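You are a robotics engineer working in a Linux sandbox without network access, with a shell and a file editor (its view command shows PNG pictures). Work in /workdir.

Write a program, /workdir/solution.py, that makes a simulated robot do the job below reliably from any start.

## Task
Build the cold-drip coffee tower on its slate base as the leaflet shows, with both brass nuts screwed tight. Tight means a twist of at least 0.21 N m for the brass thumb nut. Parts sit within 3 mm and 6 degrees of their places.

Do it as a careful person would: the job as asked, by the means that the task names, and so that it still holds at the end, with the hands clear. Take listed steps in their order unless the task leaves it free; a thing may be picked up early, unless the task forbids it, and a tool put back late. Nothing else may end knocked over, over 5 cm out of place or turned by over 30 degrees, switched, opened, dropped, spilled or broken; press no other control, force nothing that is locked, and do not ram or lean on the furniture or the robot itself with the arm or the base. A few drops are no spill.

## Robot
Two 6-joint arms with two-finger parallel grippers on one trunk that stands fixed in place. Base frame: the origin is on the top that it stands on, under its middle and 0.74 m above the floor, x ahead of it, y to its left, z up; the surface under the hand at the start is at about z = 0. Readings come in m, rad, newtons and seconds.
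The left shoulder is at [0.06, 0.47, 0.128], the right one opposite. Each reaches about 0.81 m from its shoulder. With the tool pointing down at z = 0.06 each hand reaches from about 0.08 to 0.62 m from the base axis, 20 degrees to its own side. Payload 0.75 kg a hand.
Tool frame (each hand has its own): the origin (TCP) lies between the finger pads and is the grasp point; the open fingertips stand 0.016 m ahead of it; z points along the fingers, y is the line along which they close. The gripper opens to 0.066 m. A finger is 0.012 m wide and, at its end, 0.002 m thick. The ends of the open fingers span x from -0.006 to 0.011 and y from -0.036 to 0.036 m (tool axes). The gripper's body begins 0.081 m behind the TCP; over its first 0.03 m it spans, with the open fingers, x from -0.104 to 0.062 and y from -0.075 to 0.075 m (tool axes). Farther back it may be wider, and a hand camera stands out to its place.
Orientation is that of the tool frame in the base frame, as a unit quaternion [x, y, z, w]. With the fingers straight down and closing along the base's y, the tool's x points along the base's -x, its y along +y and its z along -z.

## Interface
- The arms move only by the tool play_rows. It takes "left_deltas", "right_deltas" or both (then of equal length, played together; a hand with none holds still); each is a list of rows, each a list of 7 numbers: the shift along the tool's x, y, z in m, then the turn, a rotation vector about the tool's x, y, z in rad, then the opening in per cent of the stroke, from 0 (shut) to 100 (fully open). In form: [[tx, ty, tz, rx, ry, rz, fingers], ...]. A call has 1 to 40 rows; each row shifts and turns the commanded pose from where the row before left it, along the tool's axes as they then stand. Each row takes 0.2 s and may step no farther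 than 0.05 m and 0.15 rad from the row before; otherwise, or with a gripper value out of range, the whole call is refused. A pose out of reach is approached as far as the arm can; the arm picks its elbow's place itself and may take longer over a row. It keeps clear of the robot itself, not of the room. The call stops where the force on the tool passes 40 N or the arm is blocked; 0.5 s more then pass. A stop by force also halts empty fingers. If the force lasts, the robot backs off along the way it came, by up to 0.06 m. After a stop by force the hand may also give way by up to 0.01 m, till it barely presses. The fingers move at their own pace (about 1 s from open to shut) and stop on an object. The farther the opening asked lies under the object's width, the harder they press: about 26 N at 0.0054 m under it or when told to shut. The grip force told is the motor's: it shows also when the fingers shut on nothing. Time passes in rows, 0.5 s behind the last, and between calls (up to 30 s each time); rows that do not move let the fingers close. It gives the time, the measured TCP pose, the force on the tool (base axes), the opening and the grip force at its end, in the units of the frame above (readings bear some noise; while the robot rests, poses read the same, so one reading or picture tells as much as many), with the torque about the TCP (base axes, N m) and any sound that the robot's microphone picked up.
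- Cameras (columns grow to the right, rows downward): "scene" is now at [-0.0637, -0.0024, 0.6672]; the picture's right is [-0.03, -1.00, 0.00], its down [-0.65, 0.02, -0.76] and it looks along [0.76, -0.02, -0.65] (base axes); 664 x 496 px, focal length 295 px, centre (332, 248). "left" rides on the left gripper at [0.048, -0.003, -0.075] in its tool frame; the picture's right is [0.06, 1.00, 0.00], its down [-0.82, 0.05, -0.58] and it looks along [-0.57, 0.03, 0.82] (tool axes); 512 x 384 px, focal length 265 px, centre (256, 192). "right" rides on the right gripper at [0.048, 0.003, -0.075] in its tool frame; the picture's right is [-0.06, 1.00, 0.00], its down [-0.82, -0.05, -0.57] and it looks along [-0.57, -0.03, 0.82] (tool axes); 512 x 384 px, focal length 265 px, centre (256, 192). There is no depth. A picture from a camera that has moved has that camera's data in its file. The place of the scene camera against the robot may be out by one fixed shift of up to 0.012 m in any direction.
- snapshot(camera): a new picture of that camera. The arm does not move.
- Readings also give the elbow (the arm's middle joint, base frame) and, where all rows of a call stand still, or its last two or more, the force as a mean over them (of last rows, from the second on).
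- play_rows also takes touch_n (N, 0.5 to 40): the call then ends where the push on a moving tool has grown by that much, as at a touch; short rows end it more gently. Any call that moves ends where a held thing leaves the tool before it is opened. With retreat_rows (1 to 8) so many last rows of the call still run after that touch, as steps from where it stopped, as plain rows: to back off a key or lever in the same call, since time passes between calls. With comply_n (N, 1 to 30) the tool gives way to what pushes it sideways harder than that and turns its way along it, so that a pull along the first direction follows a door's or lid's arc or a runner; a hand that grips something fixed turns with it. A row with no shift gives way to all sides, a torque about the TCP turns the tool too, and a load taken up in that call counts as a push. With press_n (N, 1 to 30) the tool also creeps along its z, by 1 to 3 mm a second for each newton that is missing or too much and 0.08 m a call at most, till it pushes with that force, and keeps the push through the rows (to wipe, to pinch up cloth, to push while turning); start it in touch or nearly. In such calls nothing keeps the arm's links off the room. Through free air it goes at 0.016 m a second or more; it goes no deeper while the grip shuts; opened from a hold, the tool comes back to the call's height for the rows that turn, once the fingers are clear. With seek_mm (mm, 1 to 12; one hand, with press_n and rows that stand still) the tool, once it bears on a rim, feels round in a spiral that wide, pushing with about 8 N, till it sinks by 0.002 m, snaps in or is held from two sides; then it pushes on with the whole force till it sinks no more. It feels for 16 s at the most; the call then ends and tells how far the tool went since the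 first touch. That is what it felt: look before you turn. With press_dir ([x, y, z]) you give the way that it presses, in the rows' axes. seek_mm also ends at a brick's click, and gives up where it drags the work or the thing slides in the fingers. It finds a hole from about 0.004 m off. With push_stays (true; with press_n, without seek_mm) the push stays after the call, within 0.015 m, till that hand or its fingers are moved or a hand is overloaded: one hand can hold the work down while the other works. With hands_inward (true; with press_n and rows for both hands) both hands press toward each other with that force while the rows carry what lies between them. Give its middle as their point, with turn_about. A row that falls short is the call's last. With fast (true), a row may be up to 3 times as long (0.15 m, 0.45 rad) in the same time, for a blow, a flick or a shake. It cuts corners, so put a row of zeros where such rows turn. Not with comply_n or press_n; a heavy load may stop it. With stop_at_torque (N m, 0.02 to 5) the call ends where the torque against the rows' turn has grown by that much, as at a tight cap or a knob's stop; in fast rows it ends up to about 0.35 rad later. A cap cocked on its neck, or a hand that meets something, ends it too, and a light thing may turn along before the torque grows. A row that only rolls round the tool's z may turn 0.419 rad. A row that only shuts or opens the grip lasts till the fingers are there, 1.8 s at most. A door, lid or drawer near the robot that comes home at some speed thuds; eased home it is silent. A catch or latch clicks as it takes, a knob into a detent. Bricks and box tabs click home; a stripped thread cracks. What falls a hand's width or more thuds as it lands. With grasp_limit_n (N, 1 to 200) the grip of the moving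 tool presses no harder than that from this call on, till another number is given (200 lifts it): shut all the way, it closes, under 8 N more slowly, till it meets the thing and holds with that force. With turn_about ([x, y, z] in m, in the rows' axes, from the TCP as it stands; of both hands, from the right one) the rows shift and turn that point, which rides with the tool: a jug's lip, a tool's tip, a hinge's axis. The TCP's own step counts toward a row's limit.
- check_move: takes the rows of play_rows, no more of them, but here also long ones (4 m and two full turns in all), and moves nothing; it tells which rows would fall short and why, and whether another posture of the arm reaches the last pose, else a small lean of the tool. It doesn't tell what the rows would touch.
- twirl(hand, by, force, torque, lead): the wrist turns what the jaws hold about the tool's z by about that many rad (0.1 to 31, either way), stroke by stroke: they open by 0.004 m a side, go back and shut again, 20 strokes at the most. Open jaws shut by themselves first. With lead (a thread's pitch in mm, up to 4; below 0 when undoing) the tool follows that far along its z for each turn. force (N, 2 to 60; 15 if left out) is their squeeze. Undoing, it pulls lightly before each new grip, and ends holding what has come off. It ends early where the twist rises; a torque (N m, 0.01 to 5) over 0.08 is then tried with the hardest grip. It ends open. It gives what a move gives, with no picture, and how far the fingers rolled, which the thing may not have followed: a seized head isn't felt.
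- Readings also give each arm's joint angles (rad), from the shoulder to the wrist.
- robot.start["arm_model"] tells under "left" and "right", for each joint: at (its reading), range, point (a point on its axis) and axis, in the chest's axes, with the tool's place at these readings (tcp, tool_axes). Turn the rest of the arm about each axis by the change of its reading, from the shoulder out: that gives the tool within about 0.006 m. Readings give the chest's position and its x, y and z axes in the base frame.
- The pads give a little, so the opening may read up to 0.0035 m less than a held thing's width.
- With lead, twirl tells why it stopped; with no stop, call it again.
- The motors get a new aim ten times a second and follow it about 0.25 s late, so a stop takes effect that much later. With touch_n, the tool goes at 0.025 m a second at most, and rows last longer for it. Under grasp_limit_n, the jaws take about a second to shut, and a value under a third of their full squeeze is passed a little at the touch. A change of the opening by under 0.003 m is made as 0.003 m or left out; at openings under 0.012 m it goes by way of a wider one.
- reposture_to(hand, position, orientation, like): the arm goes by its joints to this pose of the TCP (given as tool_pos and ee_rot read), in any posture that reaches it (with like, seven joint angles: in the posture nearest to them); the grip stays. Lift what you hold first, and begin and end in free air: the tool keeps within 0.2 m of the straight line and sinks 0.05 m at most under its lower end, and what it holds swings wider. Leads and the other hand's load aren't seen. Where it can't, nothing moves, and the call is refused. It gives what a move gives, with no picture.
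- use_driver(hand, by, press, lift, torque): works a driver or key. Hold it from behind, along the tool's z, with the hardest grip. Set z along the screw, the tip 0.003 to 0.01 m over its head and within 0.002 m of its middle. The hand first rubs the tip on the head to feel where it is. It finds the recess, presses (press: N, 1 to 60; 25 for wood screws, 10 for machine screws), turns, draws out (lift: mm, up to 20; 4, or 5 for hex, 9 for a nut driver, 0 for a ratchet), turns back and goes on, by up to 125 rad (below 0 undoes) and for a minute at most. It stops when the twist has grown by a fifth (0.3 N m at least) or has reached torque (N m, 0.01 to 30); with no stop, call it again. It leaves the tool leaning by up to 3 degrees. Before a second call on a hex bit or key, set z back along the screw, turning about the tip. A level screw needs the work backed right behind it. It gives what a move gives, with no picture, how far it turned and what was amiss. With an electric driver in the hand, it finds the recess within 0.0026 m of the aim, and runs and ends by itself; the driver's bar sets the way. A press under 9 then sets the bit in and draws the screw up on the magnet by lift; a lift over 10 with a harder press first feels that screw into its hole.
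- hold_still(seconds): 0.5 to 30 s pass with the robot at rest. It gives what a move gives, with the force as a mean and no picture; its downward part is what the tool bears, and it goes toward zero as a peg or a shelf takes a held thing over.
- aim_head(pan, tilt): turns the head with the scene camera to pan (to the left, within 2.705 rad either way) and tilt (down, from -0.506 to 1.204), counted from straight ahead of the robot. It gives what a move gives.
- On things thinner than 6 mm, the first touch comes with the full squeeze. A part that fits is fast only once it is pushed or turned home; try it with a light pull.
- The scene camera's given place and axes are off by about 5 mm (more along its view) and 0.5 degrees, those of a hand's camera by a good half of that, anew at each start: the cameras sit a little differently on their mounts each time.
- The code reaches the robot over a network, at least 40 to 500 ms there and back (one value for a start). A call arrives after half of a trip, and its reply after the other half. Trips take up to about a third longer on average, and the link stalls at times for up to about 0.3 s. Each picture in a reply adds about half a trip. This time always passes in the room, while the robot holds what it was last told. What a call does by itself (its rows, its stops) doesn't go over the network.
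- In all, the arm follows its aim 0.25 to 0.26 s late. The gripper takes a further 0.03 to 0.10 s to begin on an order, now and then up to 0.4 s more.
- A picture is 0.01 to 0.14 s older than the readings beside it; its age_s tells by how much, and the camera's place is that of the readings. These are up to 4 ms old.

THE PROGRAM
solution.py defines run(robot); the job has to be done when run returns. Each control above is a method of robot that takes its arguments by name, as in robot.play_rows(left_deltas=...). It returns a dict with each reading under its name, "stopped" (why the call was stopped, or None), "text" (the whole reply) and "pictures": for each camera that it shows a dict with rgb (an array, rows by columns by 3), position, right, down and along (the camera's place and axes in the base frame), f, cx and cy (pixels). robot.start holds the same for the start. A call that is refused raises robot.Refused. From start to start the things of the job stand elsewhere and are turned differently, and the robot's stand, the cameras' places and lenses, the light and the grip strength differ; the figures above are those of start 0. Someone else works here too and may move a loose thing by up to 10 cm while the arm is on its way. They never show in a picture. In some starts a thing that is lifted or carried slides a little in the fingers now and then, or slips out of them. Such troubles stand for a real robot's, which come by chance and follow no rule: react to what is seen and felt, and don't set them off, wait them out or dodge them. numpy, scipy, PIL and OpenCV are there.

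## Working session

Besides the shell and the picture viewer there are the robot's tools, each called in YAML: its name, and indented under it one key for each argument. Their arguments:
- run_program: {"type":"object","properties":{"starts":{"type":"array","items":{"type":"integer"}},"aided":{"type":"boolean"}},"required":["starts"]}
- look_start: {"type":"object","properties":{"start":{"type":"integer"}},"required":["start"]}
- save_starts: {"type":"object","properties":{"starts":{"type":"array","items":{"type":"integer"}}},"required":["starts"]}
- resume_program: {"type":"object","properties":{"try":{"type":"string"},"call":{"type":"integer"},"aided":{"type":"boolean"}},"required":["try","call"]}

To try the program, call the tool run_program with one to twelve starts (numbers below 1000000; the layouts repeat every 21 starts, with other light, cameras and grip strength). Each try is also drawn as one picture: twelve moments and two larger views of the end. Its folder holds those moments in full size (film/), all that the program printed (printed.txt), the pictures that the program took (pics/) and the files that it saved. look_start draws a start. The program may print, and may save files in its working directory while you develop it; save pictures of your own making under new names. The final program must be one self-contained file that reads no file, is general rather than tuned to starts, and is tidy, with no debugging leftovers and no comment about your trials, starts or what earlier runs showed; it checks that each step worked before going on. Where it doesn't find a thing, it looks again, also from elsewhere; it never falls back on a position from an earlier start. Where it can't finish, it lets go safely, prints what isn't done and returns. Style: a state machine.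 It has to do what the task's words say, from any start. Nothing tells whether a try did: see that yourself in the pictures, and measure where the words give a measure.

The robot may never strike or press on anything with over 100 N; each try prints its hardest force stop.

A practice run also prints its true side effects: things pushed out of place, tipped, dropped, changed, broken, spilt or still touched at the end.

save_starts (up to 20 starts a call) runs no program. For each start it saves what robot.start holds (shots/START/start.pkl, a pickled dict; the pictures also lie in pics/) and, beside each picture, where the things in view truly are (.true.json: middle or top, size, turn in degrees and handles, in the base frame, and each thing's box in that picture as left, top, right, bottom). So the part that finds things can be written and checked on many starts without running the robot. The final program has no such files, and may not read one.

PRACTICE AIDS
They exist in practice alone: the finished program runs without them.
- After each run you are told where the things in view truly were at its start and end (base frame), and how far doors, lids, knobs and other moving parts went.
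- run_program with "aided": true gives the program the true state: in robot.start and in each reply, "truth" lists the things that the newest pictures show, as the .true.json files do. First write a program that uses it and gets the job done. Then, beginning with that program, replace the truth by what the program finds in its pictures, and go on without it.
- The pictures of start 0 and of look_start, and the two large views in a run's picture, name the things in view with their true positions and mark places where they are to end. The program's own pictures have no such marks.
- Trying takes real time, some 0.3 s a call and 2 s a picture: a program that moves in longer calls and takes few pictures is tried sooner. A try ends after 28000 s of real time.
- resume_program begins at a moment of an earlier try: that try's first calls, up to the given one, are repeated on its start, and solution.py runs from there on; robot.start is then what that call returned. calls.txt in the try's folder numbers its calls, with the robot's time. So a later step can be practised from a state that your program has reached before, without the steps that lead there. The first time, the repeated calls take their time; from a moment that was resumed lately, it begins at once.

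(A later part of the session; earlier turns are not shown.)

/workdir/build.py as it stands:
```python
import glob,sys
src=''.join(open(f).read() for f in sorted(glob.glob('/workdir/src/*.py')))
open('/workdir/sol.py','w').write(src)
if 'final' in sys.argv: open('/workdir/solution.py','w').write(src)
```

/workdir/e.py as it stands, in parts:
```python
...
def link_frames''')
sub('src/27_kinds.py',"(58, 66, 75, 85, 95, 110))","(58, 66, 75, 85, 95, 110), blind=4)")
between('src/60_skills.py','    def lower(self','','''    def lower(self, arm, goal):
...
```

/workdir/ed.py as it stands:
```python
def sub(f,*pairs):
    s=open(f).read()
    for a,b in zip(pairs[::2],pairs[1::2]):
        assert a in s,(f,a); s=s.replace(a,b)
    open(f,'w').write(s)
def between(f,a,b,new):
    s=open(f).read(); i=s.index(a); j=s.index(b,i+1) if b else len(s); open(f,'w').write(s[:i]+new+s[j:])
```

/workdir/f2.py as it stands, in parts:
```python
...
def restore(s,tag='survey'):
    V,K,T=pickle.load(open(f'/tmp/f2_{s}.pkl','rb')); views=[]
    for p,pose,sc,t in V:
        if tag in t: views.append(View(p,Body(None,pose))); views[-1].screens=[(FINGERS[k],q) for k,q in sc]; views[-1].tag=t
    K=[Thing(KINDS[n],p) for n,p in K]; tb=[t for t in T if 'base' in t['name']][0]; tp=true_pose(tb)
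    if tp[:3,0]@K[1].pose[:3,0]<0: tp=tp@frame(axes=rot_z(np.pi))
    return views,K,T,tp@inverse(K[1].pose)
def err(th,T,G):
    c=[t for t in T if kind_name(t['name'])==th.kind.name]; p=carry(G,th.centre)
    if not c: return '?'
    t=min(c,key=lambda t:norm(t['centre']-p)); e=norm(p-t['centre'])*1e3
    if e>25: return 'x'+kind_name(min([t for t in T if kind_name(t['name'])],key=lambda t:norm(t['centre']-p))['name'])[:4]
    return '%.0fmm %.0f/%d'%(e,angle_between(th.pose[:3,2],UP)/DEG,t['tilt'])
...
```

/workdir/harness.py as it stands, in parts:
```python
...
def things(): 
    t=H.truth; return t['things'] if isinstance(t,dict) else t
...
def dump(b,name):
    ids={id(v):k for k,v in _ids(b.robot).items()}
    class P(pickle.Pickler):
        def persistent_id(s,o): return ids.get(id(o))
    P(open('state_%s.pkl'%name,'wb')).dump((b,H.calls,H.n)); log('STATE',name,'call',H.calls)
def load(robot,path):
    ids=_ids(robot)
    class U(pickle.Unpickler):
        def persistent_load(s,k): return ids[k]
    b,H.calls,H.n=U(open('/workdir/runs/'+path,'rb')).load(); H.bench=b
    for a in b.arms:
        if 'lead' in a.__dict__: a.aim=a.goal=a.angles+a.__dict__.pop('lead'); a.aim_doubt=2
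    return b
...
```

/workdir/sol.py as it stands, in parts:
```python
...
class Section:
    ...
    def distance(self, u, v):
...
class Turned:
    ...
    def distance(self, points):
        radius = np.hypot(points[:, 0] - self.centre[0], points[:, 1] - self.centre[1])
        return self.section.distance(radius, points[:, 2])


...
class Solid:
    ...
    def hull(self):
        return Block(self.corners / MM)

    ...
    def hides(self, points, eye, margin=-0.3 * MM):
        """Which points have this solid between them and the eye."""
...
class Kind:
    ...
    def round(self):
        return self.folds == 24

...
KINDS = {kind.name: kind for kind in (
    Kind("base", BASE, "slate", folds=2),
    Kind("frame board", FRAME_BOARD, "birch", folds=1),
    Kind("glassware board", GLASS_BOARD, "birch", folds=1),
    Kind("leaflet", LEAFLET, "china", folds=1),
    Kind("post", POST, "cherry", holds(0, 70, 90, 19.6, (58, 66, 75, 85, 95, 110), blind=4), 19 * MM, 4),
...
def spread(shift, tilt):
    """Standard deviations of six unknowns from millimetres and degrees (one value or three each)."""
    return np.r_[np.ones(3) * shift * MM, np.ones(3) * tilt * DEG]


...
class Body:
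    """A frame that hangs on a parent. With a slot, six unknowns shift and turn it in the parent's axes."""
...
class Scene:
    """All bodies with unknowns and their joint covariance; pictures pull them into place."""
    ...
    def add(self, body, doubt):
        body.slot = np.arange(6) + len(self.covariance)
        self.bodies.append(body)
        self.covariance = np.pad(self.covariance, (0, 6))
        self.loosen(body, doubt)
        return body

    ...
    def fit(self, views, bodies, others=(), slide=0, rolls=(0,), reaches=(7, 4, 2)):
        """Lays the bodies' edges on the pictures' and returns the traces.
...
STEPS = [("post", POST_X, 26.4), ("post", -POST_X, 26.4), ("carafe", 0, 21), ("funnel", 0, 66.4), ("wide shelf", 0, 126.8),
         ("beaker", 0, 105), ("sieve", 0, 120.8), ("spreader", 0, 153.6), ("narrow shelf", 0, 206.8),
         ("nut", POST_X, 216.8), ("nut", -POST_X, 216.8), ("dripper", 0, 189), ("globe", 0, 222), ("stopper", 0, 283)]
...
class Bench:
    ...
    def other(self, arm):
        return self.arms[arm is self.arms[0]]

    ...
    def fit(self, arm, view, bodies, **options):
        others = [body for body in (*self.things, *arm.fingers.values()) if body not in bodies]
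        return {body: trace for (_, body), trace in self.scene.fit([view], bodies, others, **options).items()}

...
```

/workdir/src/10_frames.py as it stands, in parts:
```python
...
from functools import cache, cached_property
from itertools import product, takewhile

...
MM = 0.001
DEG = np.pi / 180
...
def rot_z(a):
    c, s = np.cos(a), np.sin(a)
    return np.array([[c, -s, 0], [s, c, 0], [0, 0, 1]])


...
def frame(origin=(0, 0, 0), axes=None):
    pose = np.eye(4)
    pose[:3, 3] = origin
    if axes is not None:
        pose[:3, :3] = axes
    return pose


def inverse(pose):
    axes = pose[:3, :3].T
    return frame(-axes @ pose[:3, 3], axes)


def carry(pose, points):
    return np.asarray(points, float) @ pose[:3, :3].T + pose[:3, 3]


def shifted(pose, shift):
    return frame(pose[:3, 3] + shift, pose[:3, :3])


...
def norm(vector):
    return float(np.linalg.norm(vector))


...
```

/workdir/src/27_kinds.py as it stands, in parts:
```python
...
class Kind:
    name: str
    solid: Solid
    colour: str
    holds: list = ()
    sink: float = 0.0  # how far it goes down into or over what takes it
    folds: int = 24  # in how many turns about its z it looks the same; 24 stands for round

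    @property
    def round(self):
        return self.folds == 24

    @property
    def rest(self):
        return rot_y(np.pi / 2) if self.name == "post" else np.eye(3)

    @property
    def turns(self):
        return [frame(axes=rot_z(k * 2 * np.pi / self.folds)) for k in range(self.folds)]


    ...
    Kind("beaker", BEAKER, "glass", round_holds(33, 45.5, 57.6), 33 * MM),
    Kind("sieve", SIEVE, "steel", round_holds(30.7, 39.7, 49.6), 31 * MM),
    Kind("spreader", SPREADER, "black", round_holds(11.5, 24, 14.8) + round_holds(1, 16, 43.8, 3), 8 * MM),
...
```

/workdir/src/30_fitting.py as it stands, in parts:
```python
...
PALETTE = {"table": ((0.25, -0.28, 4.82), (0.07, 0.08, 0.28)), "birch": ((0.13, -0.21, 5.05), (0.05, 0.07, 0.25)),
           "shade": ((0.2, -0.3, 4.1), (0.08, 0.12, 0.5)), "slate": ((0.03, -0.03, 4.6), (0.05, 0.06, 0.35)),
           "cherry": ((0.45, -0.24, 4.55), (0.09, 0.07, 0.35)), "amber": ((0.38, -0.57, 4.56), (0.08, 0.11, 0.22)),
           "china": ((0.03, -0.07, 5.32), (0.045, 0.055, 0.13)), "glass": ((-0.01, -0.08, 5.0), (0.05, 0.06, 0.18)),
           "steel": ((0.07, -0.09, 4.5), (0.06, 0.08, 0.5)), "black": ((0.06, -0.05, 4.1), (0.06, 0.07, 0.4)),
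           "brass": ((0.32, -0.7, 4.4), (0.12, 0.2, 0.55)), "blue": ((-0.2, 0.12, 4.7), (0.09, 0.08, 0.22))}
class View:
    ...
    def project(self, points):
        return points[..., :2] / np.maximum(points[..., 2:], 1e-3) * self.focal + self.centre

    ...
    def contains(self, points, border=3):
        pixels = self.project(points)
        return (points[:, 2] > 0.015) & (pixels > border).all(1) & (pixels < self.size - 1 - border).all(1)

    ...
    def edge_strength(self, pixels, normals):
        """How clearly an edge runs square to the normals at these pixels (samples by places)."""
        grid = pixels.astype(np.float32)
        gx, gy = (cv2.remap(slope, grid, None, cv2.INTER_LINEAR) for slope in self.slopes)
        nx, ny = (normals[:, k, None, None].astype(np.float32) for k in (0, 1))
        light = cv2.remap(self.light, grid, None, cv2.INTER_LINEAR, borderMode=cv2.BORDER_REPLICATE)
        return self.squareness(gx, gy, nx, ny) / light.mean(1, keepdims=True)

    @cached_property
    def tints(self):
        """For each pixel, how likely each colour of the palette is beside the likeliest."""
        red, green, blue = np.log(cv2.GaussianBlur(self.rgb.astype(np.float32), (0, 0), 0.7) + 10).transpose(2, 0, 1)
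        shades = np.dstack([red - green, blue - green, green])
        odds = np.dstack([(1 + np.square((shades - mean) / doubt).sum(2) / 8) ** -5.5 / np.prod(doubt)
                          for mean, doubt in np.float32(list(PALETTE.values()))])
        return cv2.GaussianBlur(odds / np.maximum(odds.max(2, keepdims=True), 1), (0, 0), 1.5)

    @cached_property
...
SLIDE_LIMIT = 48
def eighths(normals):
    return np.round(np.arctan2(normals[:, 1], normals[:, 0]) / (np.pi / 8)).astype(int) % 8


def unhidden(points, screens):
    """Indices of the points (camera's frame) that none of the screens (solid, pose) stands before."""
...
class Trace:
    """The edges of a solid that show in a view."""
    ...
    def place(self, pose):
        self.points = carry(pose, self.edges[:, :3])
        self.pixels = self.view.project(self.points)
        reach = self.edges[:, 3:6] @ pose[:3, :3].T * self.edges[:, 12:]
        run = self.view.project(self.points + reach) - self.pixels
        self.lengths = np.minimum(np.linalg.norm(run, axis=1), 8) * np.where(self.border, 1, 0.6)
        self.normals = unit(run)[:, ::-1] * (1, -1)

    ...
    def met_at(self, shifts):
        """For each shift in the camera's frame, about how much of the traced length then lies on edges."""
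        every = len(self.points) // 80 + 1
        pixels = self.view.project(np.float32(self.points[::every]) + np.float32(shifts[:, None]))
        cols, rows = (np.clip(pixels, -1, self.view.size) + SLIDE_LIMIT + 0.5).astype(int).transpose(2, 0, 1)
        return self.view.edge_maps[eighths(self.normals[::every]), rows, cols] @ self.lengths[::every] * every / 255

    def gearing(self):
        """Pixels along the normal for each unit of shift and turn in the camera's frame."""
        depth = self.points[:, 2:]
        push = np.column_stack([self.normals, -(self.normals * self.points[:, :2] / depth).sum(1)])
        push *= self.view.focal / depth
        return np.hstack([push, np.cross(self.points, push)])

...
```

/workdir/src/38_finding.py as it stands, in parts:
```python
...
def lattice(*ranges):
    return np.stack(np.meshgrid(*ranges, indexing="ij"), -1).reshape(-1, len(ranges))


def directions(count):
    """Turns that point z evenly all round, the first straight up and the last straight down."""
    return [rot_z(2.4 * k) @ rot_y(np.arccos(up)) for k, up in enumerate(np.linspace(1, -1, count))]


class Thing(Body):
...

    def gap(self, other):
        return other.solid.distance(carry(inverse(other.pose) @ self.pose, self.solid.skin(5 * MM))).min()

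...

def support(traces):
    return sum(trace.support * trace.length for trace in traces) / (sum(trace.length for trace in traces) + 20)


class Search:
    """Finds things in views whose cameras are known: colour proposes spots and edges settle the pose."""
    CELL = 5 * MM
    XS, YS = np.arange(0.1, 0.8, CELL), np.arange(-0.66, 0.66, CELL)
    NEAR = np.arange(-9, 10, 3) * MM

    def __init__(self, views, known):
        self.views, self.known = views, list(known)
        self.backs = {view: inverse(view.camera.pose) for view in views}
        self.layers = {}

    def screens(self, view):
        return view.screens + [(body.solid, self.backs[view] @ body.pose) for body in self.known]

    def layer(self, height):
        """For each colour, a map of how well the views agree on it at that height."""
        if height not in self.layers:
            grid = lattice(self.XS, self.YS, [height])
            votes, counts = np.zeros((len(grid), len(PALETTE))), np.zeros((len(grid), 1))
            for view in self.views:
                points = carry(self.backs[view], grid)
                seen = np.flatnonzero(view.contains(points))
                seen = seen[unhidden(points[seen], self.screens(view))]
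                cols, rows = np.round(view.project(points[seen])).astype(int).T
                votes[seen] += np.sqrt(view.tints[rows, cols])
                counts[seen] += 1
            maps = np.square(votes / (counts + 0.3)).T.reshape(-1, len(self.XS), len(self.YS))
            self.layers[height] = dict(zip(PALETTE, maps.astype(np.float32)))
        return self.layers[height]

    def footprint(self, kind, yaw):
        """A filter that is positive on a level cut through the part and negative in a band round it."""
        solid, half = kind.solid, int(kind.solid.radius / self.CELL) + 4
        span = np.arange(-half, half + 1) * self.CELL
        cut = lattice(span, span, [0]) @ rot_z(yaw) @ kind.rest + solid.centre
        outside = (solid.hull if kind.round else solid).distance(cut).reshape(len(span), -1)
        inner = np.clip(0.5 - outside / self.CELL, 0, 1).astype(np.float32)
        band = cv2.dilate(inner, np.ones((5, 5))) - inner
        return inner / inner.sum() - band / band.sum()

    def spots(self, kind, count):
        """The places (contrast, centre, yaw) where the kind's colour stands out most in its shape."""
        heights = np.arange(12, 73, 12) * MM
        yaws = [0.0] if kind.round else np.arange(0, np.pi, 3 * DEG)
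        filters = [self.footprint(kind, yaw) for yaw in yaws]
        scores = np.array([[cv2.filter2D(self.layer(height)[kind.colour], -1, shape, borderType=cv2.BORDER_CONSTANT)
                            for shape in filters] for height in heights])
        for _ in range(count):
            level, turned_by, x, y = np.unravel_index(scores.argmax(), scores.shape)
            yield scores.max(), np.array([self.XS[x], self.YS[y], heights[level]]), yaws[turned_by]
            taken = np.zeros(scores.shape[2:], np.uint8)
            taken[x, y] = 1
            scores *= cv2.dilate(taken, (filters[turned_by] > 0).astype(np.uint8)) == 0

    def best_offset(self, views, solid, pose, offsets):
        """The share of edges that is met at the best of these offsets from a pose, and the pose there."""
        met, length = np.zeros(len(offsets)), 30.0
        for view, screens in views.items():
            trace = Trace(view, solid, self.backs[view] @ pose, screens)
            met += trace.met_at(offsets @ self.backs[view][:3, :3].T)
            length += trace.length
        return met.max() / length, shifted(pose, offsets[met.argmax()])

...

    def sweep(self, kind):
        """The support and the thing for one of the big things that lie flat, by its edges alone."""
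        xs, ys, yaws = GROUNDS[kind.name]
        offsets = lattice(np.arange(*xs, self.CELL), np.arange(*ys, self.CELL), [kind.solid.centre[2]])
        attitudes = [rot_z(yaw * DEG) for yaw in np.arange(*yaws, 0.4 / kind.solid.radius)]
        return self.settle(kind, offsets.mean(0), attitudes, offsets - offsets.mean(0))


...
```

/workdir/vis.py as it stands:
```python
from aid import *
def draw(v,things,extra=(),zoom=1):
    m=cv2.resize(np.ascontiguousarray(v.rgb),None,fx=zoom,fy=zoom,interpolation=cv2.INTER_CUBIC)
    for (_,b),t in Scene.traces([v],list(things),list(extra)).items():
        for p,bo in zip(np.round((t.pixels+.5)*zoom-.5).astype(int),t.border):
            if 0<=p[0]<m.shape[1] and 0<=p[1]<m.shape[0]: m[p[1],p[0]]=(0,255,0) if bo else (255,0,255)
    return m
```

```bash
cd /workdir && python3 - <<'E'
from ed import *
between('src/38_finding.py','    def spots(','    def best_offset','''    def spots(self, kind):
        """The places (centre, yaw) on the table where the kind's colour stands out in its shape, the clearest first."""
        heights = np.arange(12, 73, 12) * MM
        yaws = [0.0] if kind.round else np.arange(0, np.pi, 3 * DEG)
        filters = [self.footprint(kind, yaw) for yaw in yaws]
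        scores = np.array([[cv2.filter2D(self.layer(height)[kind.colour], -1, shape, borderType=cv2.BORDER_CONSTANT)
                            for shape in filters] for height in heights])
        ground = self.layer(heights[0])
        scores *= np.minimum(cv2.GaussianBlur(np.maximum(ground["table"], ground["birch"]), (0, 0), 8) / 0.3, 1)
        while scores.max() > 0.04:
            level, turned_by, x, y = np.unravel_index(scores.argmax(), scores.shape)
            yield np.array([self.XS[x], self.YS[y], heights[level]]), yaws[turned_by]
            taken = np.zeros(scores.shape[2:], np.uint8)
            taken[x, y] = 1
            scores *= taken + cv2.dilate(taken, (filters[turned_by] != 0).astype(np.uint8)) == 0

    def footing(self, thing):
        """Near 1 if the thing rests on something, and less if it floats or sinks in."""
        points = carry(thing.pose, thing.solid.skin(6 * MM))
        gaps = [other.solid.distance(carry(inverse(other.pose), points)).min() for other in self.known
                if norm(other.centre - thing.centre) < other.solid.radius + thing.solid.radius]
        return 0.6 + 0.4 * np.exp(-(min(points[:, 2].min(), *gaps, 1) / (8 * MM)) ** 2)

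    def fill(self, thing):
        """How much of what shows of the thing has its colour."""
        tints = []
        for view in self.views:
            pose, skin = self.backs[view] @ thing.pose, thing.solid.skin(6 * MM)
            points = carry(pose, skin[~thing.solid.hides(skin, inverse(pose)[:3, 3])])
            points = points[view.contains(points)]
            tints += list(view.tints_at(points[unhidden(points, self.screens(view))])[:, list(PALETTE).index(thing.kind.colour)])
        return sum(tints) / (len(tints) + 5)

''')
sub('src/38_finding.py','''                cols, rows = np.round(view.project(points[seen])).astype(int).T
                votes[seen] += np.sqrt(view.tints[rows, cols])
''','''                votes[seen] += np.sqrt(view.tints_at(points[seen]))
''','counts + 0.3','counts + 0.6')
sub('src/30_fitting.py','''    @cached_property
    def edge_maps''','''    def tints_at(self, points):
        cols, rows = np.round(self.project(points)).astype(int).T
        return self.tints[rows, cols]

    @cached_property
    def edge_maps''')
between('src/38_finding.py','    def best_offset','    def sweep','''    def best_offset(self, views, kind, pose, offsets):
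        """The share of edges that is met at the best of these offsets from a pose, and the thing there."""
        met, length = np.zeros(len(offsets)), 30.0
        for view, screens in views.items():
            trace = Trace(view, kind.solid, self.backs[view] @ pose, screens)
            met += trace.met_at(offsets @ self.backs[view][:3, :3].T)
            length += trace.length
        return met.max() / length, Thing(kind, shifted(pose, offsets[met.argmax()]))

    def refined(self, thing):
        kind, scene = thing.kind, Scene()
        doubt = spread(3, 10 if kind.round else 3) if kind.holds else spread((4, 4, 0), (0, 0, 2))
        middle = scene.add(Body(None, thing.pose @ frame(kind.solid.centre)), doubt)
        body = Body(middle, frame(-kind.solid.centre), kind.solid)
        return support(scene.fit(self.views, [body], self.known, reaches=(5, 3, 2)).values()), Thing(kind, body.pose)

    def settle(self, kind, centre, attitudes, offsets):
        """The merit and the thing for the pose near a centre that the views bear out best."""
        views = {}
        rim = centre + np.array(directions(30))[:, :, 2] * kind.solid.radius * 0.8
        for view in sorted(self.views, key=lambda view: norm(carry(self.backs[view], centre))):
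            points = carry(self.backs[view], rim)
            points = points[view.contains(points)]
            screens = [screen for screen in self.screens(view) if len(unhidden(points, [screen])) < len(points)]
            if len(unhidden(points, screens)) > 6 and len(views) < 4:
                views[view] = screens
        tries = [self.best_offset(views, kind, frame(centre, axes) @ frame(-kind.solid.centre), offsets)
                 for axes in attitudes]
        if not kind.holds:
            return best([self.refined(thing) for _, thing in best(tries, 4)])[0]
        tries = best([(share * self.footing(thing), thing) for share, thing in best(tries, 30)], 4)
        found = [self.refined(thing) for _, thing in tries]
        for share, thing in found: thing.why=(share,self.footing(thing),self.fill(thing))
        return best([(share * self.footing(thing) * self.fill(thing) ** 0.3, thing) for share, thing in found])[0]

    def candidates(self, kind, taken):
        """Pairs of merit and thing at the spots that lie in none of the taken things."""
        level = self.NEAR if kind.round else np.arange(-24, 25, 3) * MM
        for centre, yaw in self.spots(kind):
            if not any(thing.covers(centre) for thing in taken):
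                attitudes = directions(100) if kind.round else [
                    rot_z(yaw + more * DEG + flip) @ kind.rest for more in range(-6, 7, 2) for flip in (0, np.pi)]
                yield self.settle(kind, centre, attitudes, lattice(level, level, self.NEAR))

    def parts(self, kinds):
        """The best pairs of merit and thing for these kinds, no two in one place."""
        found, sure, chosen = [], [], []
        for kind in sorted(set(kinds), key=lambda kind: -kind.solid.radius):
            for merit, thing in islice(self.candidates(kind, sure), 5):
                found.append((merit, thing))
                if merit > self.SURE:
                    sure.append(thing)
                if sum(thing.kind is kind for thing in sure) == kinds.count(kind):
                    break
        self.found=found
        lacking = list(kinds)
        for merit, thing in best(found, len(found)):
            if thing.kind in lacking and not any(thing.overlaps(other) for _, other in chosen):
                lacking.remove(thing.kind)
                chosen.append((merit, thing))
        return chosen

''')
between('src/38_finding.py','    def gap(','def support','''    def covers(self, point):
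        return self.solid.hull.distance(carry(inverse(self.pose), [point]))[0] < 2 * MM

    def overlaps(self, other):
        return self.covers(other.centre) or other.covers(self.centre)


def best(pairs, count=1):
    return sorted(pairs, key=lambda pair: -pair[0])[:count]


''')
sub('src/38_finding.py','''    NEAR = np.arange(-9, 10, 3) * MM
''','''    NEAR = np.arange(-9, 10, 3) * MM
    SURE = 0.6
''')
sub('src/10_frames.py','import product, takewhile','import islice, product, takewhile')
E
cat > f3.py <<'E'
from f2 import *
for s in eval(sys.argv[1]):
    views,K,T,G=restore(s); S=Search(views,K); t0=time.time()
    ch=S.parts([KINDS[st[0]] for st in STEPS])
    def good(t):
        e=err(t,T,G)
        if e[0] in 'x?': return False
        a,b=e.split(); b=b.split('/'); return float(a[:-2])<8 and abs(float(b[0])-float(b[1]))<26
    f=lambda m,t:'%s %.0f %s %s'%(t.kind.name[:6],m*100,np.array(t.why)*100,err(t,T,G))
    print(s,len(ch),'%.0fs'%(time.time()-t0),'BAD',[f(m,t) for m,t in ch if not good(t)],'low',f(*[c for c in ch if good(c[1])][-1]),'false',[f(*c) for c in best([c for c in S.found if not good(c[1])])],flush=True)
    pickle.dump([(t.kind.name,m,t.why,good(t)) for m,t in S.found],open(f'/tmp/f3_{s}.pkl','wb'))
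E
cat > f3.sh <<'E'
python3 build.py; export OMP_NUM_THREADS=1; python3 f3.py [1,2,3,4,5,7] > /tmp/a.txt & python3 f3.py [8,9,11,12,17,18] > /tmp/b.txt; wait; cat /tmp/a.txt /tmp/b.txt
E
bash f3.sh
```

```text
1 14 64s BAD ['funnel 43 [51. 97. 61.] 18mm 132/0', 'post 41 [ 51. 100.  51.] xpost'] low nut 52 [ 68. 100.  40.] 1mm 2/0 false ['spread 45 [ 59. 100.  41.] xsiev']
2 14 74s BAD ['globe 48 [ 57. 100.  58.] 12mm 176/0', 'beaker 42 [48. 98. 73.] 14mm 149/0', 'post 41 [51. 97. 54.] xpost'] low nut 41 [ 51. 100.  49.] 3mm 85/90 false ['globe 48 [ 57. 100.  58.] 12mm 176/0']
3 14 70s BAD ['funnel 52 [ 57. 100.  73.] 18mm 178/0'] low nut 51 [ 68. 100.  39.] 1mm 14/0 false ['funnel 52 [ 57. 100.  73.] 18mm 178/0']
4 14 64s BAD ['stoppe 44 [56. 92. 58.] 10mm 174/0', 'carafe 39 [58. 77. 66.] 16mm 180/0', 'sieve 37 [ 53. 100.  32.] 10mm 33/0'] low nut 49 [ 65. 100.  38.] 2mm 12/0 false ['stoppe 44 [56. 92. 58.] 10mm 174/0']
5 14 55s BAD ['drippe 52 [62. 99. 57.] xdrip', 'globe 42 [49. 97. 69.] 9mm 132/70'] low nut 50 [ 62. 100.  49.] 1mm 3/8 false ['drippe 52 [62. 99. 57.] xdrip']
7 14 74s BAD ['globe 48 [56. 99. 61.] 10mm 167/0', 'drippe 39 [ 46. 100.  58.] 19mm 138/61', 'funnel 38 [45. 99. 59.] 19mm 115/0'] low nut 47 [58. 99. 51.] 3mm 6/0 false ['globe 48 [56. 99. 61.] 10mm 167/0']
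8 14 44s BAD ['post 46 [ 53. 100.  63.] 16mm 90/90', 'post 42 [ 52. 100.  51.] xpost'] low spread 47 [ 70. 100.  28.] 2mm 24/26 false ['nut 47 [55. 95. 71.] xdrip']
9 14 69s BAD ['funnel 48 [ 52. 100.  77.] 15mm 139/0', 'carafe 37 [56. 76. 65.] 16mm 179/0'] low nut 50 [65. 98. 43.] 2mm 7/0 false ['funnel 48 [ 52. 100.  77.] 15mm 139/0']
11 14 55s BAD ['globe 48 [57. 98. 59.] 9mm 176/0', 'post 33 [ 40. 100.  53.] xpost'] low beaker 52 [ 66. 100.  44.] 1mm 78/79 false ['globe 48 [57. 98. 59.] 9mm 176/0']
12 14 81s BAD ['funnel 52 [ 55. 100.  82.] 18mm 177/0', 'beaker 29 [51. 61. 78.] xbeak', 'sieve 26 [45. 91. 21.] xcara'] low nut 43 [61. 98. 33.] 3mm 21/0 false ['funnel 52 [ 55. 100.  82.] 18mm 177/0']
17 14 73s BAD ['carafe 27 [43. 69. 70.] 20mm 35/0'] low nut 44 [62. 91. 43.] 5mm 1/0 false ['nut 42 [49. 98. 62.] xdrip']
18 14 50s BAD ['post 45 [ 53. 100.  57.] xpost', 'sieve 38 [53. 98. 37.] 25mm 148/0', 'drippe 28 [ 39. 100.  34.] 13mm 147/90'] low nut 51 [ 63. 100.  51.] 2mm 90/88 false ['post 45 [ 53. 100.  57.] xpost']
```

```bash
cd /workdir && python3 - <<'E'
from ed import *
sub('src/38_finding.py','''        tries = [self.best_offset(views, kind, frame(centre, axes) @ frame(-kind.solid.centre), offsets)
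                 for axes in attitudes]
''','''        tries = [self.best_offset(views, kind, kind.solid.standing(centre, axes), offsets) for axes in attitudes]
''','''        level = self.NEAR if kind.round else np.arange(-24, 25, 3) * MM
''','''        level = np.arange(-18, 19, 3) * MM if kind.round else np.arange(-45, 46, 3) * MM
''','lattice(level, level, self.NEAR)','lattice(level, level, np.arange(0, 10 if kind.round else 20, 4) * MM)','''    NEAR = np.arange(-9, 10, 3) * MM
''','')
sub('src/20_solids.py','''    @cached_property
    def hull''','''    def standing(self, spot, axes):
        """Its pose with these axes, its middle over a spot and its lowest point on the table."""
        middle = axes @ self.centre
        return frame((spot[0] - middle[0], spot[1] - middle[1], -(self.corners @ axes[2]).min()), axes)

    @cached_property
    def hull''')
E
cat >> f3.sh <<'E'
python3 - <<'F'
import pickle,glob,numpy as np
A=[x for f in glob.glob('/tmp/f3_*.pkl') for x in pickle.load(open(f,'rb'))]
for n in sorted({a[0] for a in A}):
    g=sorted([a for a in A if a[0]==n and a[3]],key=lambda a:a[1]); b=sorted([a for a in A if a[0]==n and not a[3]],key=lambda a:-a[1])
    f=lambda a:'%.0f(%.0f %.0f)'%(a[1]*100,a[2][0]*100,a[2][2]*100)
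    print('%-9s'%n[:9],'true',*map(f,g[:2]+[g[len(g)//2]]),' false',*map(f,b[:2]))
F
E
bash f3.sh
```

```text
1 14 67s BAD ['post 16 [23. 98. 33.] xnarr'] low nut 52 [ 68. 100.  41.] 1mm 9/0 false ['spread 38 [50. 98. 44.] xsiev']
2 14 76s BAD ['spread 51 [70. 93. 44.] 8mm 178/0', 'post 41 [51. 97. 53.] xpost', 'nut 38 [48. 98. 48.] 6mm 132/90'] low nut 52 [67. 98. 46.] 2mm 5/0 false ['spread 51 [70. 93. 44.] 8mm 178/0']
3 14 70s BAD ['post 26 [35. 99. 40.] xbase'] low nut 47 [65. 98. 36.] 1mm 16/0 false ['stoppe 37 [46. 92. 63.] xnarr']
4 14 60s BAD ['spread 49 [69. 93. 42.] 7mm 178/0'] low sieve 48 [ 71. 100.  28.] 2mm 0/0 false ['spread 49 [69. 93. 42.] 7mm 178/0']
5 14 54s BAD [] low nut 50 [ 62. 100.  49.] 1mm 3/8 false ['nut 47 [51. 98. 82.] xdrip']
7 14 80s BAD ['spread 50 [70. 92. 42.] 6mm 179/0', 'stoppe 49 [59. 93. 66.] 10mm 175/0', 'nut 48 [ 55. 100.  65.] xdrip', 'drippe 29 [41. 96. 37.] xnut'] low nut 49 [65. 99. 40.] 2mm 10/0 false ['spread 50 [70. 92. 42.] 6mm 179/0']
8 14 54s BAD ['post 44 [50. 99. 65.] 25mm 90/90'] low spread 47 [ 70. 100.  28.] 2mm 24/26 false ['post 44 [50. 99. 65.] 25mm 90/90']
9 14 75s BAD [] low nut 50 [ 65. 100.  42.] 2mm 7/0 false ['stoppe 38 [52. 92. 46.] xwide']
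11 14 52s BAD ['post 44 [ 51. 100.  59.] 20mm 90/90'] low beaker 51 [ 65. 100.  44.] 1mm 78/79 false ['post 44 [ 51. 100.  59.] 20mm 90/90']
12 14 82s BAD ['sieve 29 [51. 95. 17.] xcara'] low nut 42 [60. 98. 33.] 3mm 22/0 false ['nut 48 [54. 99. 67.] xdrip']
17 13 75s BAD ['nut 46 [54. 99. 59.] xdrip', 'drippe 32 [50. 91. 32.] xnut'] low sieve 50 [74. 99. 28.] 4mm 1/0 false ['nut 46 [54. 99. 59.] xdrip']
18 14 50s BAD ['post 41 [ 46. 100.  67.] xpost'] low drippe 44 [ 61. 100.  34.] 3mm 89/90 false ['post 41 [ 46. 100.  67.] xpost']
beaker    true 51(65 44) 55(60 77) 59(67 67)  false 27(50 18) 19(41 8)
carafe    true 48(55 66) 56(61 77) 60(67 68)  false 38(40 83) 32(42 51)
dripper   true 44(61 34) 44(60 50) 62(75 52)  false 32(46 33) 32(48 34)
funnel    true 60(69 64) 64(77 55) 68(73 81)  false 33(40 55) 31(38 53)
globe     true 51(59 64) 51(57 69) 58(64 72)  false 31(40 60) 31(37 66)
narrow sh true 64(77 54) 65(77 58) 71(81 63)  false
nut       true 42(60 33) 47(64 36) 51(64 49)  false 48(55 65) 48(54 67)
post      true 58(68 59) 60(70 59) 65(73 69)  false 44(50 65) 44(51 59)
sieve     true 48(71 28) 50(74 28) 57(77 39)  false 37(45 51) 37(51 34)
spreader  true 47(70 28) 51(70 35) 53(71 38)  false 51(70 44) 50(70 42)
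stopper   true 55(64 63) 57(68 58) 59(68 62)  false 49(59 66) 39(51 54)
wide shel true 57(78 37) 57(78 37) 59(76 42)  false 25(34 42) 23(27 55)
```

```bash
cd /workdir && python3 - <<'E'
from ed import *
between('src/38_finding.py','        tries = best([(share * self.footing','    def candidates','''        likely = best([(share * self.footing(thing), thing) for share, thing in best(tries[1:], 30)], 5)
        found = [self.refined(thing) for _, thing in tries[:1] + likely]
        for share, thing in found: thing.why=(share,self.footing(thing),self.fill(thing))
        return best([(share * self.footing(thing) * self.fill(thing) ** 0.3, thing) for share, thing in found])[0]

''')
between('src/38_finding.py','        level = np.arange(-18','    def parts','''        for centre, yaw in self.spots(kind):
            if any(thing.covers(centre) for thing in taken):
                continue
            if kind.round:
                attitudes, offsets = directions(100), lattice(range(-18, 19, 3), range(-18, 19, 3), range(0, 9, 4))
            else:
                attitudes = [rot_z(yaw + more * DEG + flip) @ kind.rest for more in range(-10, 11) for flip in (0, np.pi)]
                offsets = lattice(range(-60, 61, 3), range(-15, 16, 3), range(0, 17, 4)) @ rot_z(yaw).T
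            yield self.settle(kind, centre, attitudes, offsets * MM)

''')
sub('src/38_finding.py','''        """Near 1 if the thing rests on something, and less if it floats or sinks in."""''','''        """Near 1 if the thing stands on something, and less if it floats, sinks in or is upside down."""''','''        return 0.6 + 0.4 * np.exp(-(min(points[:, 2].min(), *gaps, 1) / (8 * MM)) ** 2)''','''        return 0.55 + 0.05 * thing.pose[2, 2] + 0.4 * np.exp(-(min([points[:, 2].min(), *gaps]) / (7 * MM)) ** 2)''','SURE = 0.6','SURE = 0.52','for merit, thing in best(found, len(found)):','for merit, thing in sorted(found, key=lambda pair: -pair[0] * min(pair[1].solid.radius, 28 * MM) ** 0.4):','islice(self.candidates(kind, sure), 5)','islice(self.candidates(kind, sure), 6)')
E
bash f3.sh
```

```text
1 14 53s BAD [] low nut 52 [ 68. 100.  41.] 1mm 9/0 false ['post 47 [57. 94. 64.] 14mm 89/90']
2 14 53s BAD ['post 36 [45. 95. 60.] 23mm 91/90'] low nut 39 [51. 95. 48.] 3mm 85/90 false ['stoppe 36 [45. 89. 72.] xnarr']
3 14 52s BAD [] low nut 47 [65. 97. 36.] 1mm 16/0 false ['stoppe 38 [47. 89. 74.] xnarr']
4 14 60s BAD [] low nut 49 [ 66. 100.  36.] 2mm 4/0 false ['nut 41 [50. 97. 60.] xdrip']
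5 14 45s BAD [] low nut 50 [ 62. 100.  49.] 1mm 3/8 false ['nut 46 [51. 97. 82.] xdrip']
7 14 61s BAD [] low nut 47 [60. 96. 50.] 4mm 21/0 false ['nut 47 [55. 96. 65.] xdrip']
8 14 62s BAD ['post 47 [57. 94. 64.] 17mm 90/90'] low nut 48 [ 66. 100.  34.] 3mm 4/0 false ['post 47 [57. 94. 64.] 17mm 90/90']
9 14 49s BAD [] low nut 50 [66. 97. 43.] 2mm 8/0 false ['nut 40 [ 44. 100.  72.] xdrip']
11 14 53s BAD ['nut 47 [64. 97. 39.] 2mm 38/90'] low nut 52 [67. 99. 44.] 2mm 3/0 false ['nut 47 [64. 97. 39.] 2mm 38/90']
12 14 73s BAD ['drippe 43 [53. 99. 50.] 6mm 39/180', 'sieve 28 [39. 96. 37.] xpost'] low nut 42 [60. 97. 33.] 3mm 22/0 false ['nut 47 [54. 99. 67.] xdrip']
17 14 78s BAD [] low nut 43 [62. 90. 43.] 5mm 1/0 false ['nut 43 [54. 93. 59.] xdrip']
18 14 60s BAD ['post 47 [56. 95. 67.] 15mm 90/90'] low nut 49 [63. 95. 51.] 2mm 90/88 false ['post 47 [56. 95. 67.] 15mm 90/90']
beaker    true 49(65 44) 53(62 69) 59(67 67)  false 21(26 51) 13(26 55)
carafe    true 48(55 66) 56(61 77) 60(67 68)  false 28(30 79) 25(29 69)
dripper   true 41(60 50) 42(61 34) 62(75 52)  false 43(53 50) 32(44 37)
funnel    true 59(69 64) 63(77 55) 68(73 81)  false 32(39 53)
globe     true 51(57 69) 51(59 64) 58(64 72)  false 29(37 66) 24(30 51)
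narrow sh true 64(77 54) 65(77 58) 71(81 63)  false
nut       true 39(51 48) 42(60 33) 50(67 40)  false 47(54 67) 47(64 39)
post      true 50(61 65) 55(68 59) 60(74 60)  false 47(56 67) 47(57 64)
sieve     true 48(71 28) 50(74 28) 57(77 39)  false 30(36 59) 29(33 70)
spreader  true 48(70 29) 51(70 35) 55(72 40)  false 35(42 61) 34(49 43)
stopper   true 55(64 63) 57(68 58) 59(71 55)  false 38(47 73) 38(47 74)
wide shel true 57(78 37) 58(79 36) 61(74 53)  false
```

```bash
cd /workdir && export OMP_NUM_THREADS=1; python3 - <<'E'
from f2 import *
ims=[]
for s,names in ((8,['post']*2),(12,['dripper','sieve'])):
    views,K,T,G=restore(s); S=Search(views,K); ch=S.parts([KINDS[n] for n in names])
    print([(round(m,2),err(t,T,G),t.pose[:3,2]*10) for m,t in S.found])
    ims.append(np.hstack([draw(views[i],[t for _,t in ch],K) for i in ((1,2,3) if s==8 else (4,5,8))]))
cv2.imwrite('v/a.png',np.vstack(ims)[...,::-1])
E
```

```text
[(np.float64(0.47), '17mm 90/90', array([-10.,  -2.,   0.])), (np.float64(0.45), '19mm 89/90', array([-10.,  -2.,   0.])), (np.float64(0.2), 'xnarr', array([10.,  1., -0.])), (np.float64(0.18), 'xfram', array([ 8.,  6., -0.])), (np.float64(0.62), '2mm 89/90', array([-10.,  -2.,   0.])), (np.float64(0.21), 'xnarr', array([-10.,   0.,  -1.]))]
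[(np.float64(0.2), 'xspre', array([  1.,   0., -10.])), (np.float64(0.28), 'xpost', array([ 8., -0.,  6.])), (np.float64(0.26), 'xcara', array([ 1.,  1., 10.])), (np.float64(0.25), 'xspre', array([-9.,  0., -4.])), (np.float64(0.25), 'xspre', array([-9.,  0., -4.])), (np.float64(0.24), 'xspre', array([-9.,  0., -5.])), (np.float64(0.24), 'xnut', array([-4., -8.,  5.])), (np.float64(0.43), '6mm 39/180', array([-5., -4.,  8.])), (np.float64(0.24), 'xnut', array([-4., -9.,  4.])), (np.float64(0.2), 'xcara', array([8., 7., 0.])), (np.float64(0.28), 'xpost', array([ -3., -10.,  -1.])), (np.float64(0.23), 'xnut', array([  2.,   0., -10.]))]
```

View /workdir/v/a.png

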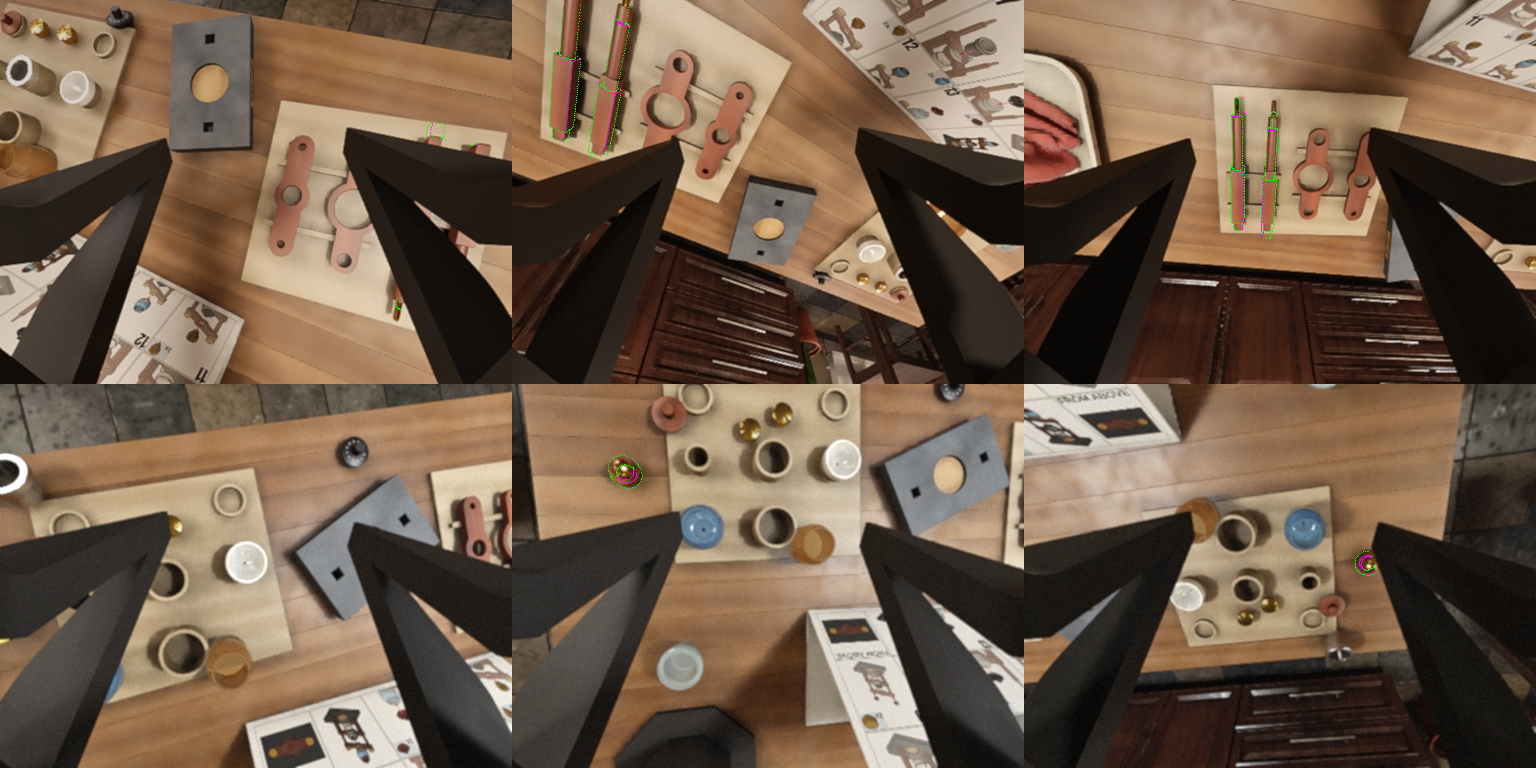

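```bash
cd /workdir && python3 - <<'E'
from ed import *
between('src/30_fitting.py','        every = len(self.points) // 80','    def gearing','''        ways = eighths(self.normals)
        every = np.bincount(ways, minlength=8) // 14 + 1
        some = np.concatenate([np.flatnonzero(ways == way)[::every[way]] for way in range(8)])
        pixels = self.view.project(np.float32(self.points[some]) + np.float32(shifts[:, None]))
        cols, rows = (np.clip(pixels, -1, self.view.size) + SLIDE_LIMIT + 0.5).astype(int).transpose(2, 0, 1)
        return self.view.edge_maps[ways[some], rows, cols] @ (self.lengths * every[ways])[some] / 255

''')
sub('src/30_fitting.py','''    def tints_at(self, points):
        cols, rows = np.round(self.project(points)).astype(int).T
        return self.tints[rows, cols]
''','''    def tint_at(self, points, colours):
        cols, rows = np.round(self.project(points)).astype(int).T
        return self.tints[rows, cols][:, [name in colours.split() for name in PALETTE]].max(1)
''')
between('src/38_finding.py','    def layer(','    def footprint','''    def sights(self, view, points):
        """The indices of the points that show in a view, and these points in its camera's frame."""
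        points = carry(self.backs[view], points)
        seen = np.flatnonzero(view.contains(points))
        seen = seen[unhidden(points[seen], self.screens(view))]
        return seen, points[seen]

    def layer(self, height, colours):
        """A map of how well the views agree on these colours at that height."""
        grid = lattice(self.XS, self.YS, [height])
        if height not in self.layers:
            self.layers[height] = {view: self.sights(view, grid) for view in self.views}
        votes, counts = np.zeros((2, len(grid)), np.float32)
        for view, (seen, points) in self.layers[height].items():
            votes[seen] += np.sqrt(view.tint_at(points, colours))
            counts[seen] += 1
        return np.square(votes / (counts + 0.6)).reshape(len(self.XS), -1)

''')
between('src/38_finding.py','        scores = np.array([[cv2','        while scores','''        layers = [self.layer(height, kind.colours) for height in heights]
        scores = np.array([[cv2.filter2D(layer, -1, shape) for shape in filters] for layer in layers])
        scores *= np.minimum(cv2.GaussianBlur(self.layer(heights[0], "table birch"), (0, 0), 8) / 0.3, 1)
''')
between('src/38_finding.py','        tints = []','        return sum(tints)','''        tints, skin = [], thing.solid.skin(6 * MM)
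        for view in self.views:
            front = skin[~thing.solid.hides(skin, inverse(self.backs[view] @ thing.pose)[:3, 3])]
            tints += list(view.tint_at(self.sights(view, carry(thing.pose, front))[1], thing.kind.colours))
''')
sub('src/27_kinds.py','colour: str','colours: str','SIEVE, "steel"','SIEVE, "steel black china"')
sub('src/38_finding.py','best(tries[1:], 30)], 5)','best(tries[1:-1], 30)], 5)','tries[:1] + likely','[tries[0], tries[-1], *likely]')
E
bash f3.sh | head -12 | cut -c1-200
cat > f4.py <<'E'
# close-up re-find
from f2 import *
for s in eval(sys.argv[1]):
    tags={v[3].split()[0] for v in pickle.load(open(f'/tmp/f2_{s}.pkl','rb'))[0]}-{'survey'}
    for n in tags:
        views,K,T,G=restore(s,n); t0=time.time(); S=Search(views[:2],K); ch=S.parts([KINDS[n]])
        print(s,n,len(views),*['%.0f %s %s'%(m*100,np.array(t.why)*100,err(t,T,G)) for m,t in ch],end=' | ')
E
python3 f4.py [1,2,3,4,5,7] > /tmp/a.txt & python3 f4.py [8,9,11,12,17,18] > /tmp/b.txt; wait; cat /tmp/a.txt /tmp/b.txt
```

```text
1 14 53s BAD [] low nut 52 [ 68. 100.  41.] 1mm 9/0 false ['sieve 43 [55. 90. 66.] xfunn']
2 14 61s BAD [] low nut 36 [48. 94. 48.] 3mm 98/90 false ['sieve 47 [56. 89. 83.] xfunn']
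3 14 74s BAD [] low nut 47 [65. 97. 36.] 1mm 16/0 false ['sieve 46 [55. 89. 82.] xfunn']
4 14 73s BAD [] low nut 49 [ 66. 100.  36.] 2mm 4/0 false ['sieve 47 [55. 89. 85.] xfunn']
5 14 52s BAD [] low nut 50 [ 62. 100.  50.] 1mm 14/8 false ['nut 46 [51. 97. 82.] xdrip']
7 14 65s BAD [] low nut 47 [60. 96. 50.] 4mm 21/0 false ['nut 44 [56. 91. 60.] xdrip']
8 14 63s BAD [] low nut 48 [ 66. 100.  34.] 3mm 4/0 false ['sieve 47 [56. 89. 82.] xfunn']
9 14 64s BAD [] low nut 50 [66. 97. 43.] 2mm 8/0 false ['sieve 46 [54. 90. 81.] xfunn']
11 14 72s BAD [] low nut 49 [67. 94. 43.] 3mm 87/90 false ['sieve 47 [55. 89. 87.] xfunn']
12 14 83s BAD ['sieve 34 [40. 89. 87.] xbeak'] low nut 42 [60. 97. 33.] 3mm 22/0 false ['nut 47 [54. 99. 67.] xdrip']
17 14 75s BAD [] low nut 43 [62. 90. 43.] 5mm 1/0 false ['sieve 46 [56. 88. 81.] xfunn']
18 14 60s BAD [] low nut 49 [63. 95. 51.] 2mm 90/88 false ['stoppe 38 [47. 89. 73.] xnarr']
2 beaker 1 67 [76. 99. 68.] 2mm 0/0 | 2 nut 2 54 [64. 95. 67.] 2mm 92/90 | 3 sieve 1 63 [ 76. 100.  53.] 2mm 0/0 | 3 globe 1 58 [69. 94. 70.] 1mm 91/90 | 4 sieve 1 61 [76. 99. 51.] 2mm 1/0 | 4 dripper 1 59 [71. 94. 66.] 3mm 89/90 | 5 carafe 1 59 [ 64. 100.  78.] 1mm 0/0 | 5 nut 1 61 [69. 98. 70.] 4mm 38/8 | 7 dripper 1 61 [67. 97. 80.] 2mm 62/61 | 8 beaker 1 65 [ 75. 100.  64.] 3mm 0/0 | 8 spreader 1 34 [52. 99. 25.] 1mm 17/26 | 11 nut 1 50 [62. 95. 56.] 7mm 35/90 | 12 beaker 1 70 [ 76. 100.  80.] 4mm 0/0 | 12 spreader 1 55 [ 67. 100.  54.] 2mm 0/0 | 12 dripper 2 50 [61. 88. 81.] 4mm 179/180 | 12 sieve 1 36 [46. 98. 50.] xsiev | 17 nut 2 63 [ 70. 100.  71.] 3mm 3/0 | 17 dripper 1 57 [67. 95. 69.] 2mm 90/90 | 17 carafe 1 60 [ 62. 100.  90.] 4mm 1/0 | 17 sieve 1 65 [80. 99. 51.] 3mm 0/0 | 17 spreader 1 61 [78. 98. 48.] 2mm 22/23 | 18 beaker 1 72 [ 79. 100.  74.] 3mm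 0/0 | Exception ignored on flushing sys.stdout:
BrokenPipeError: [Errno 32] Broken pipe
```

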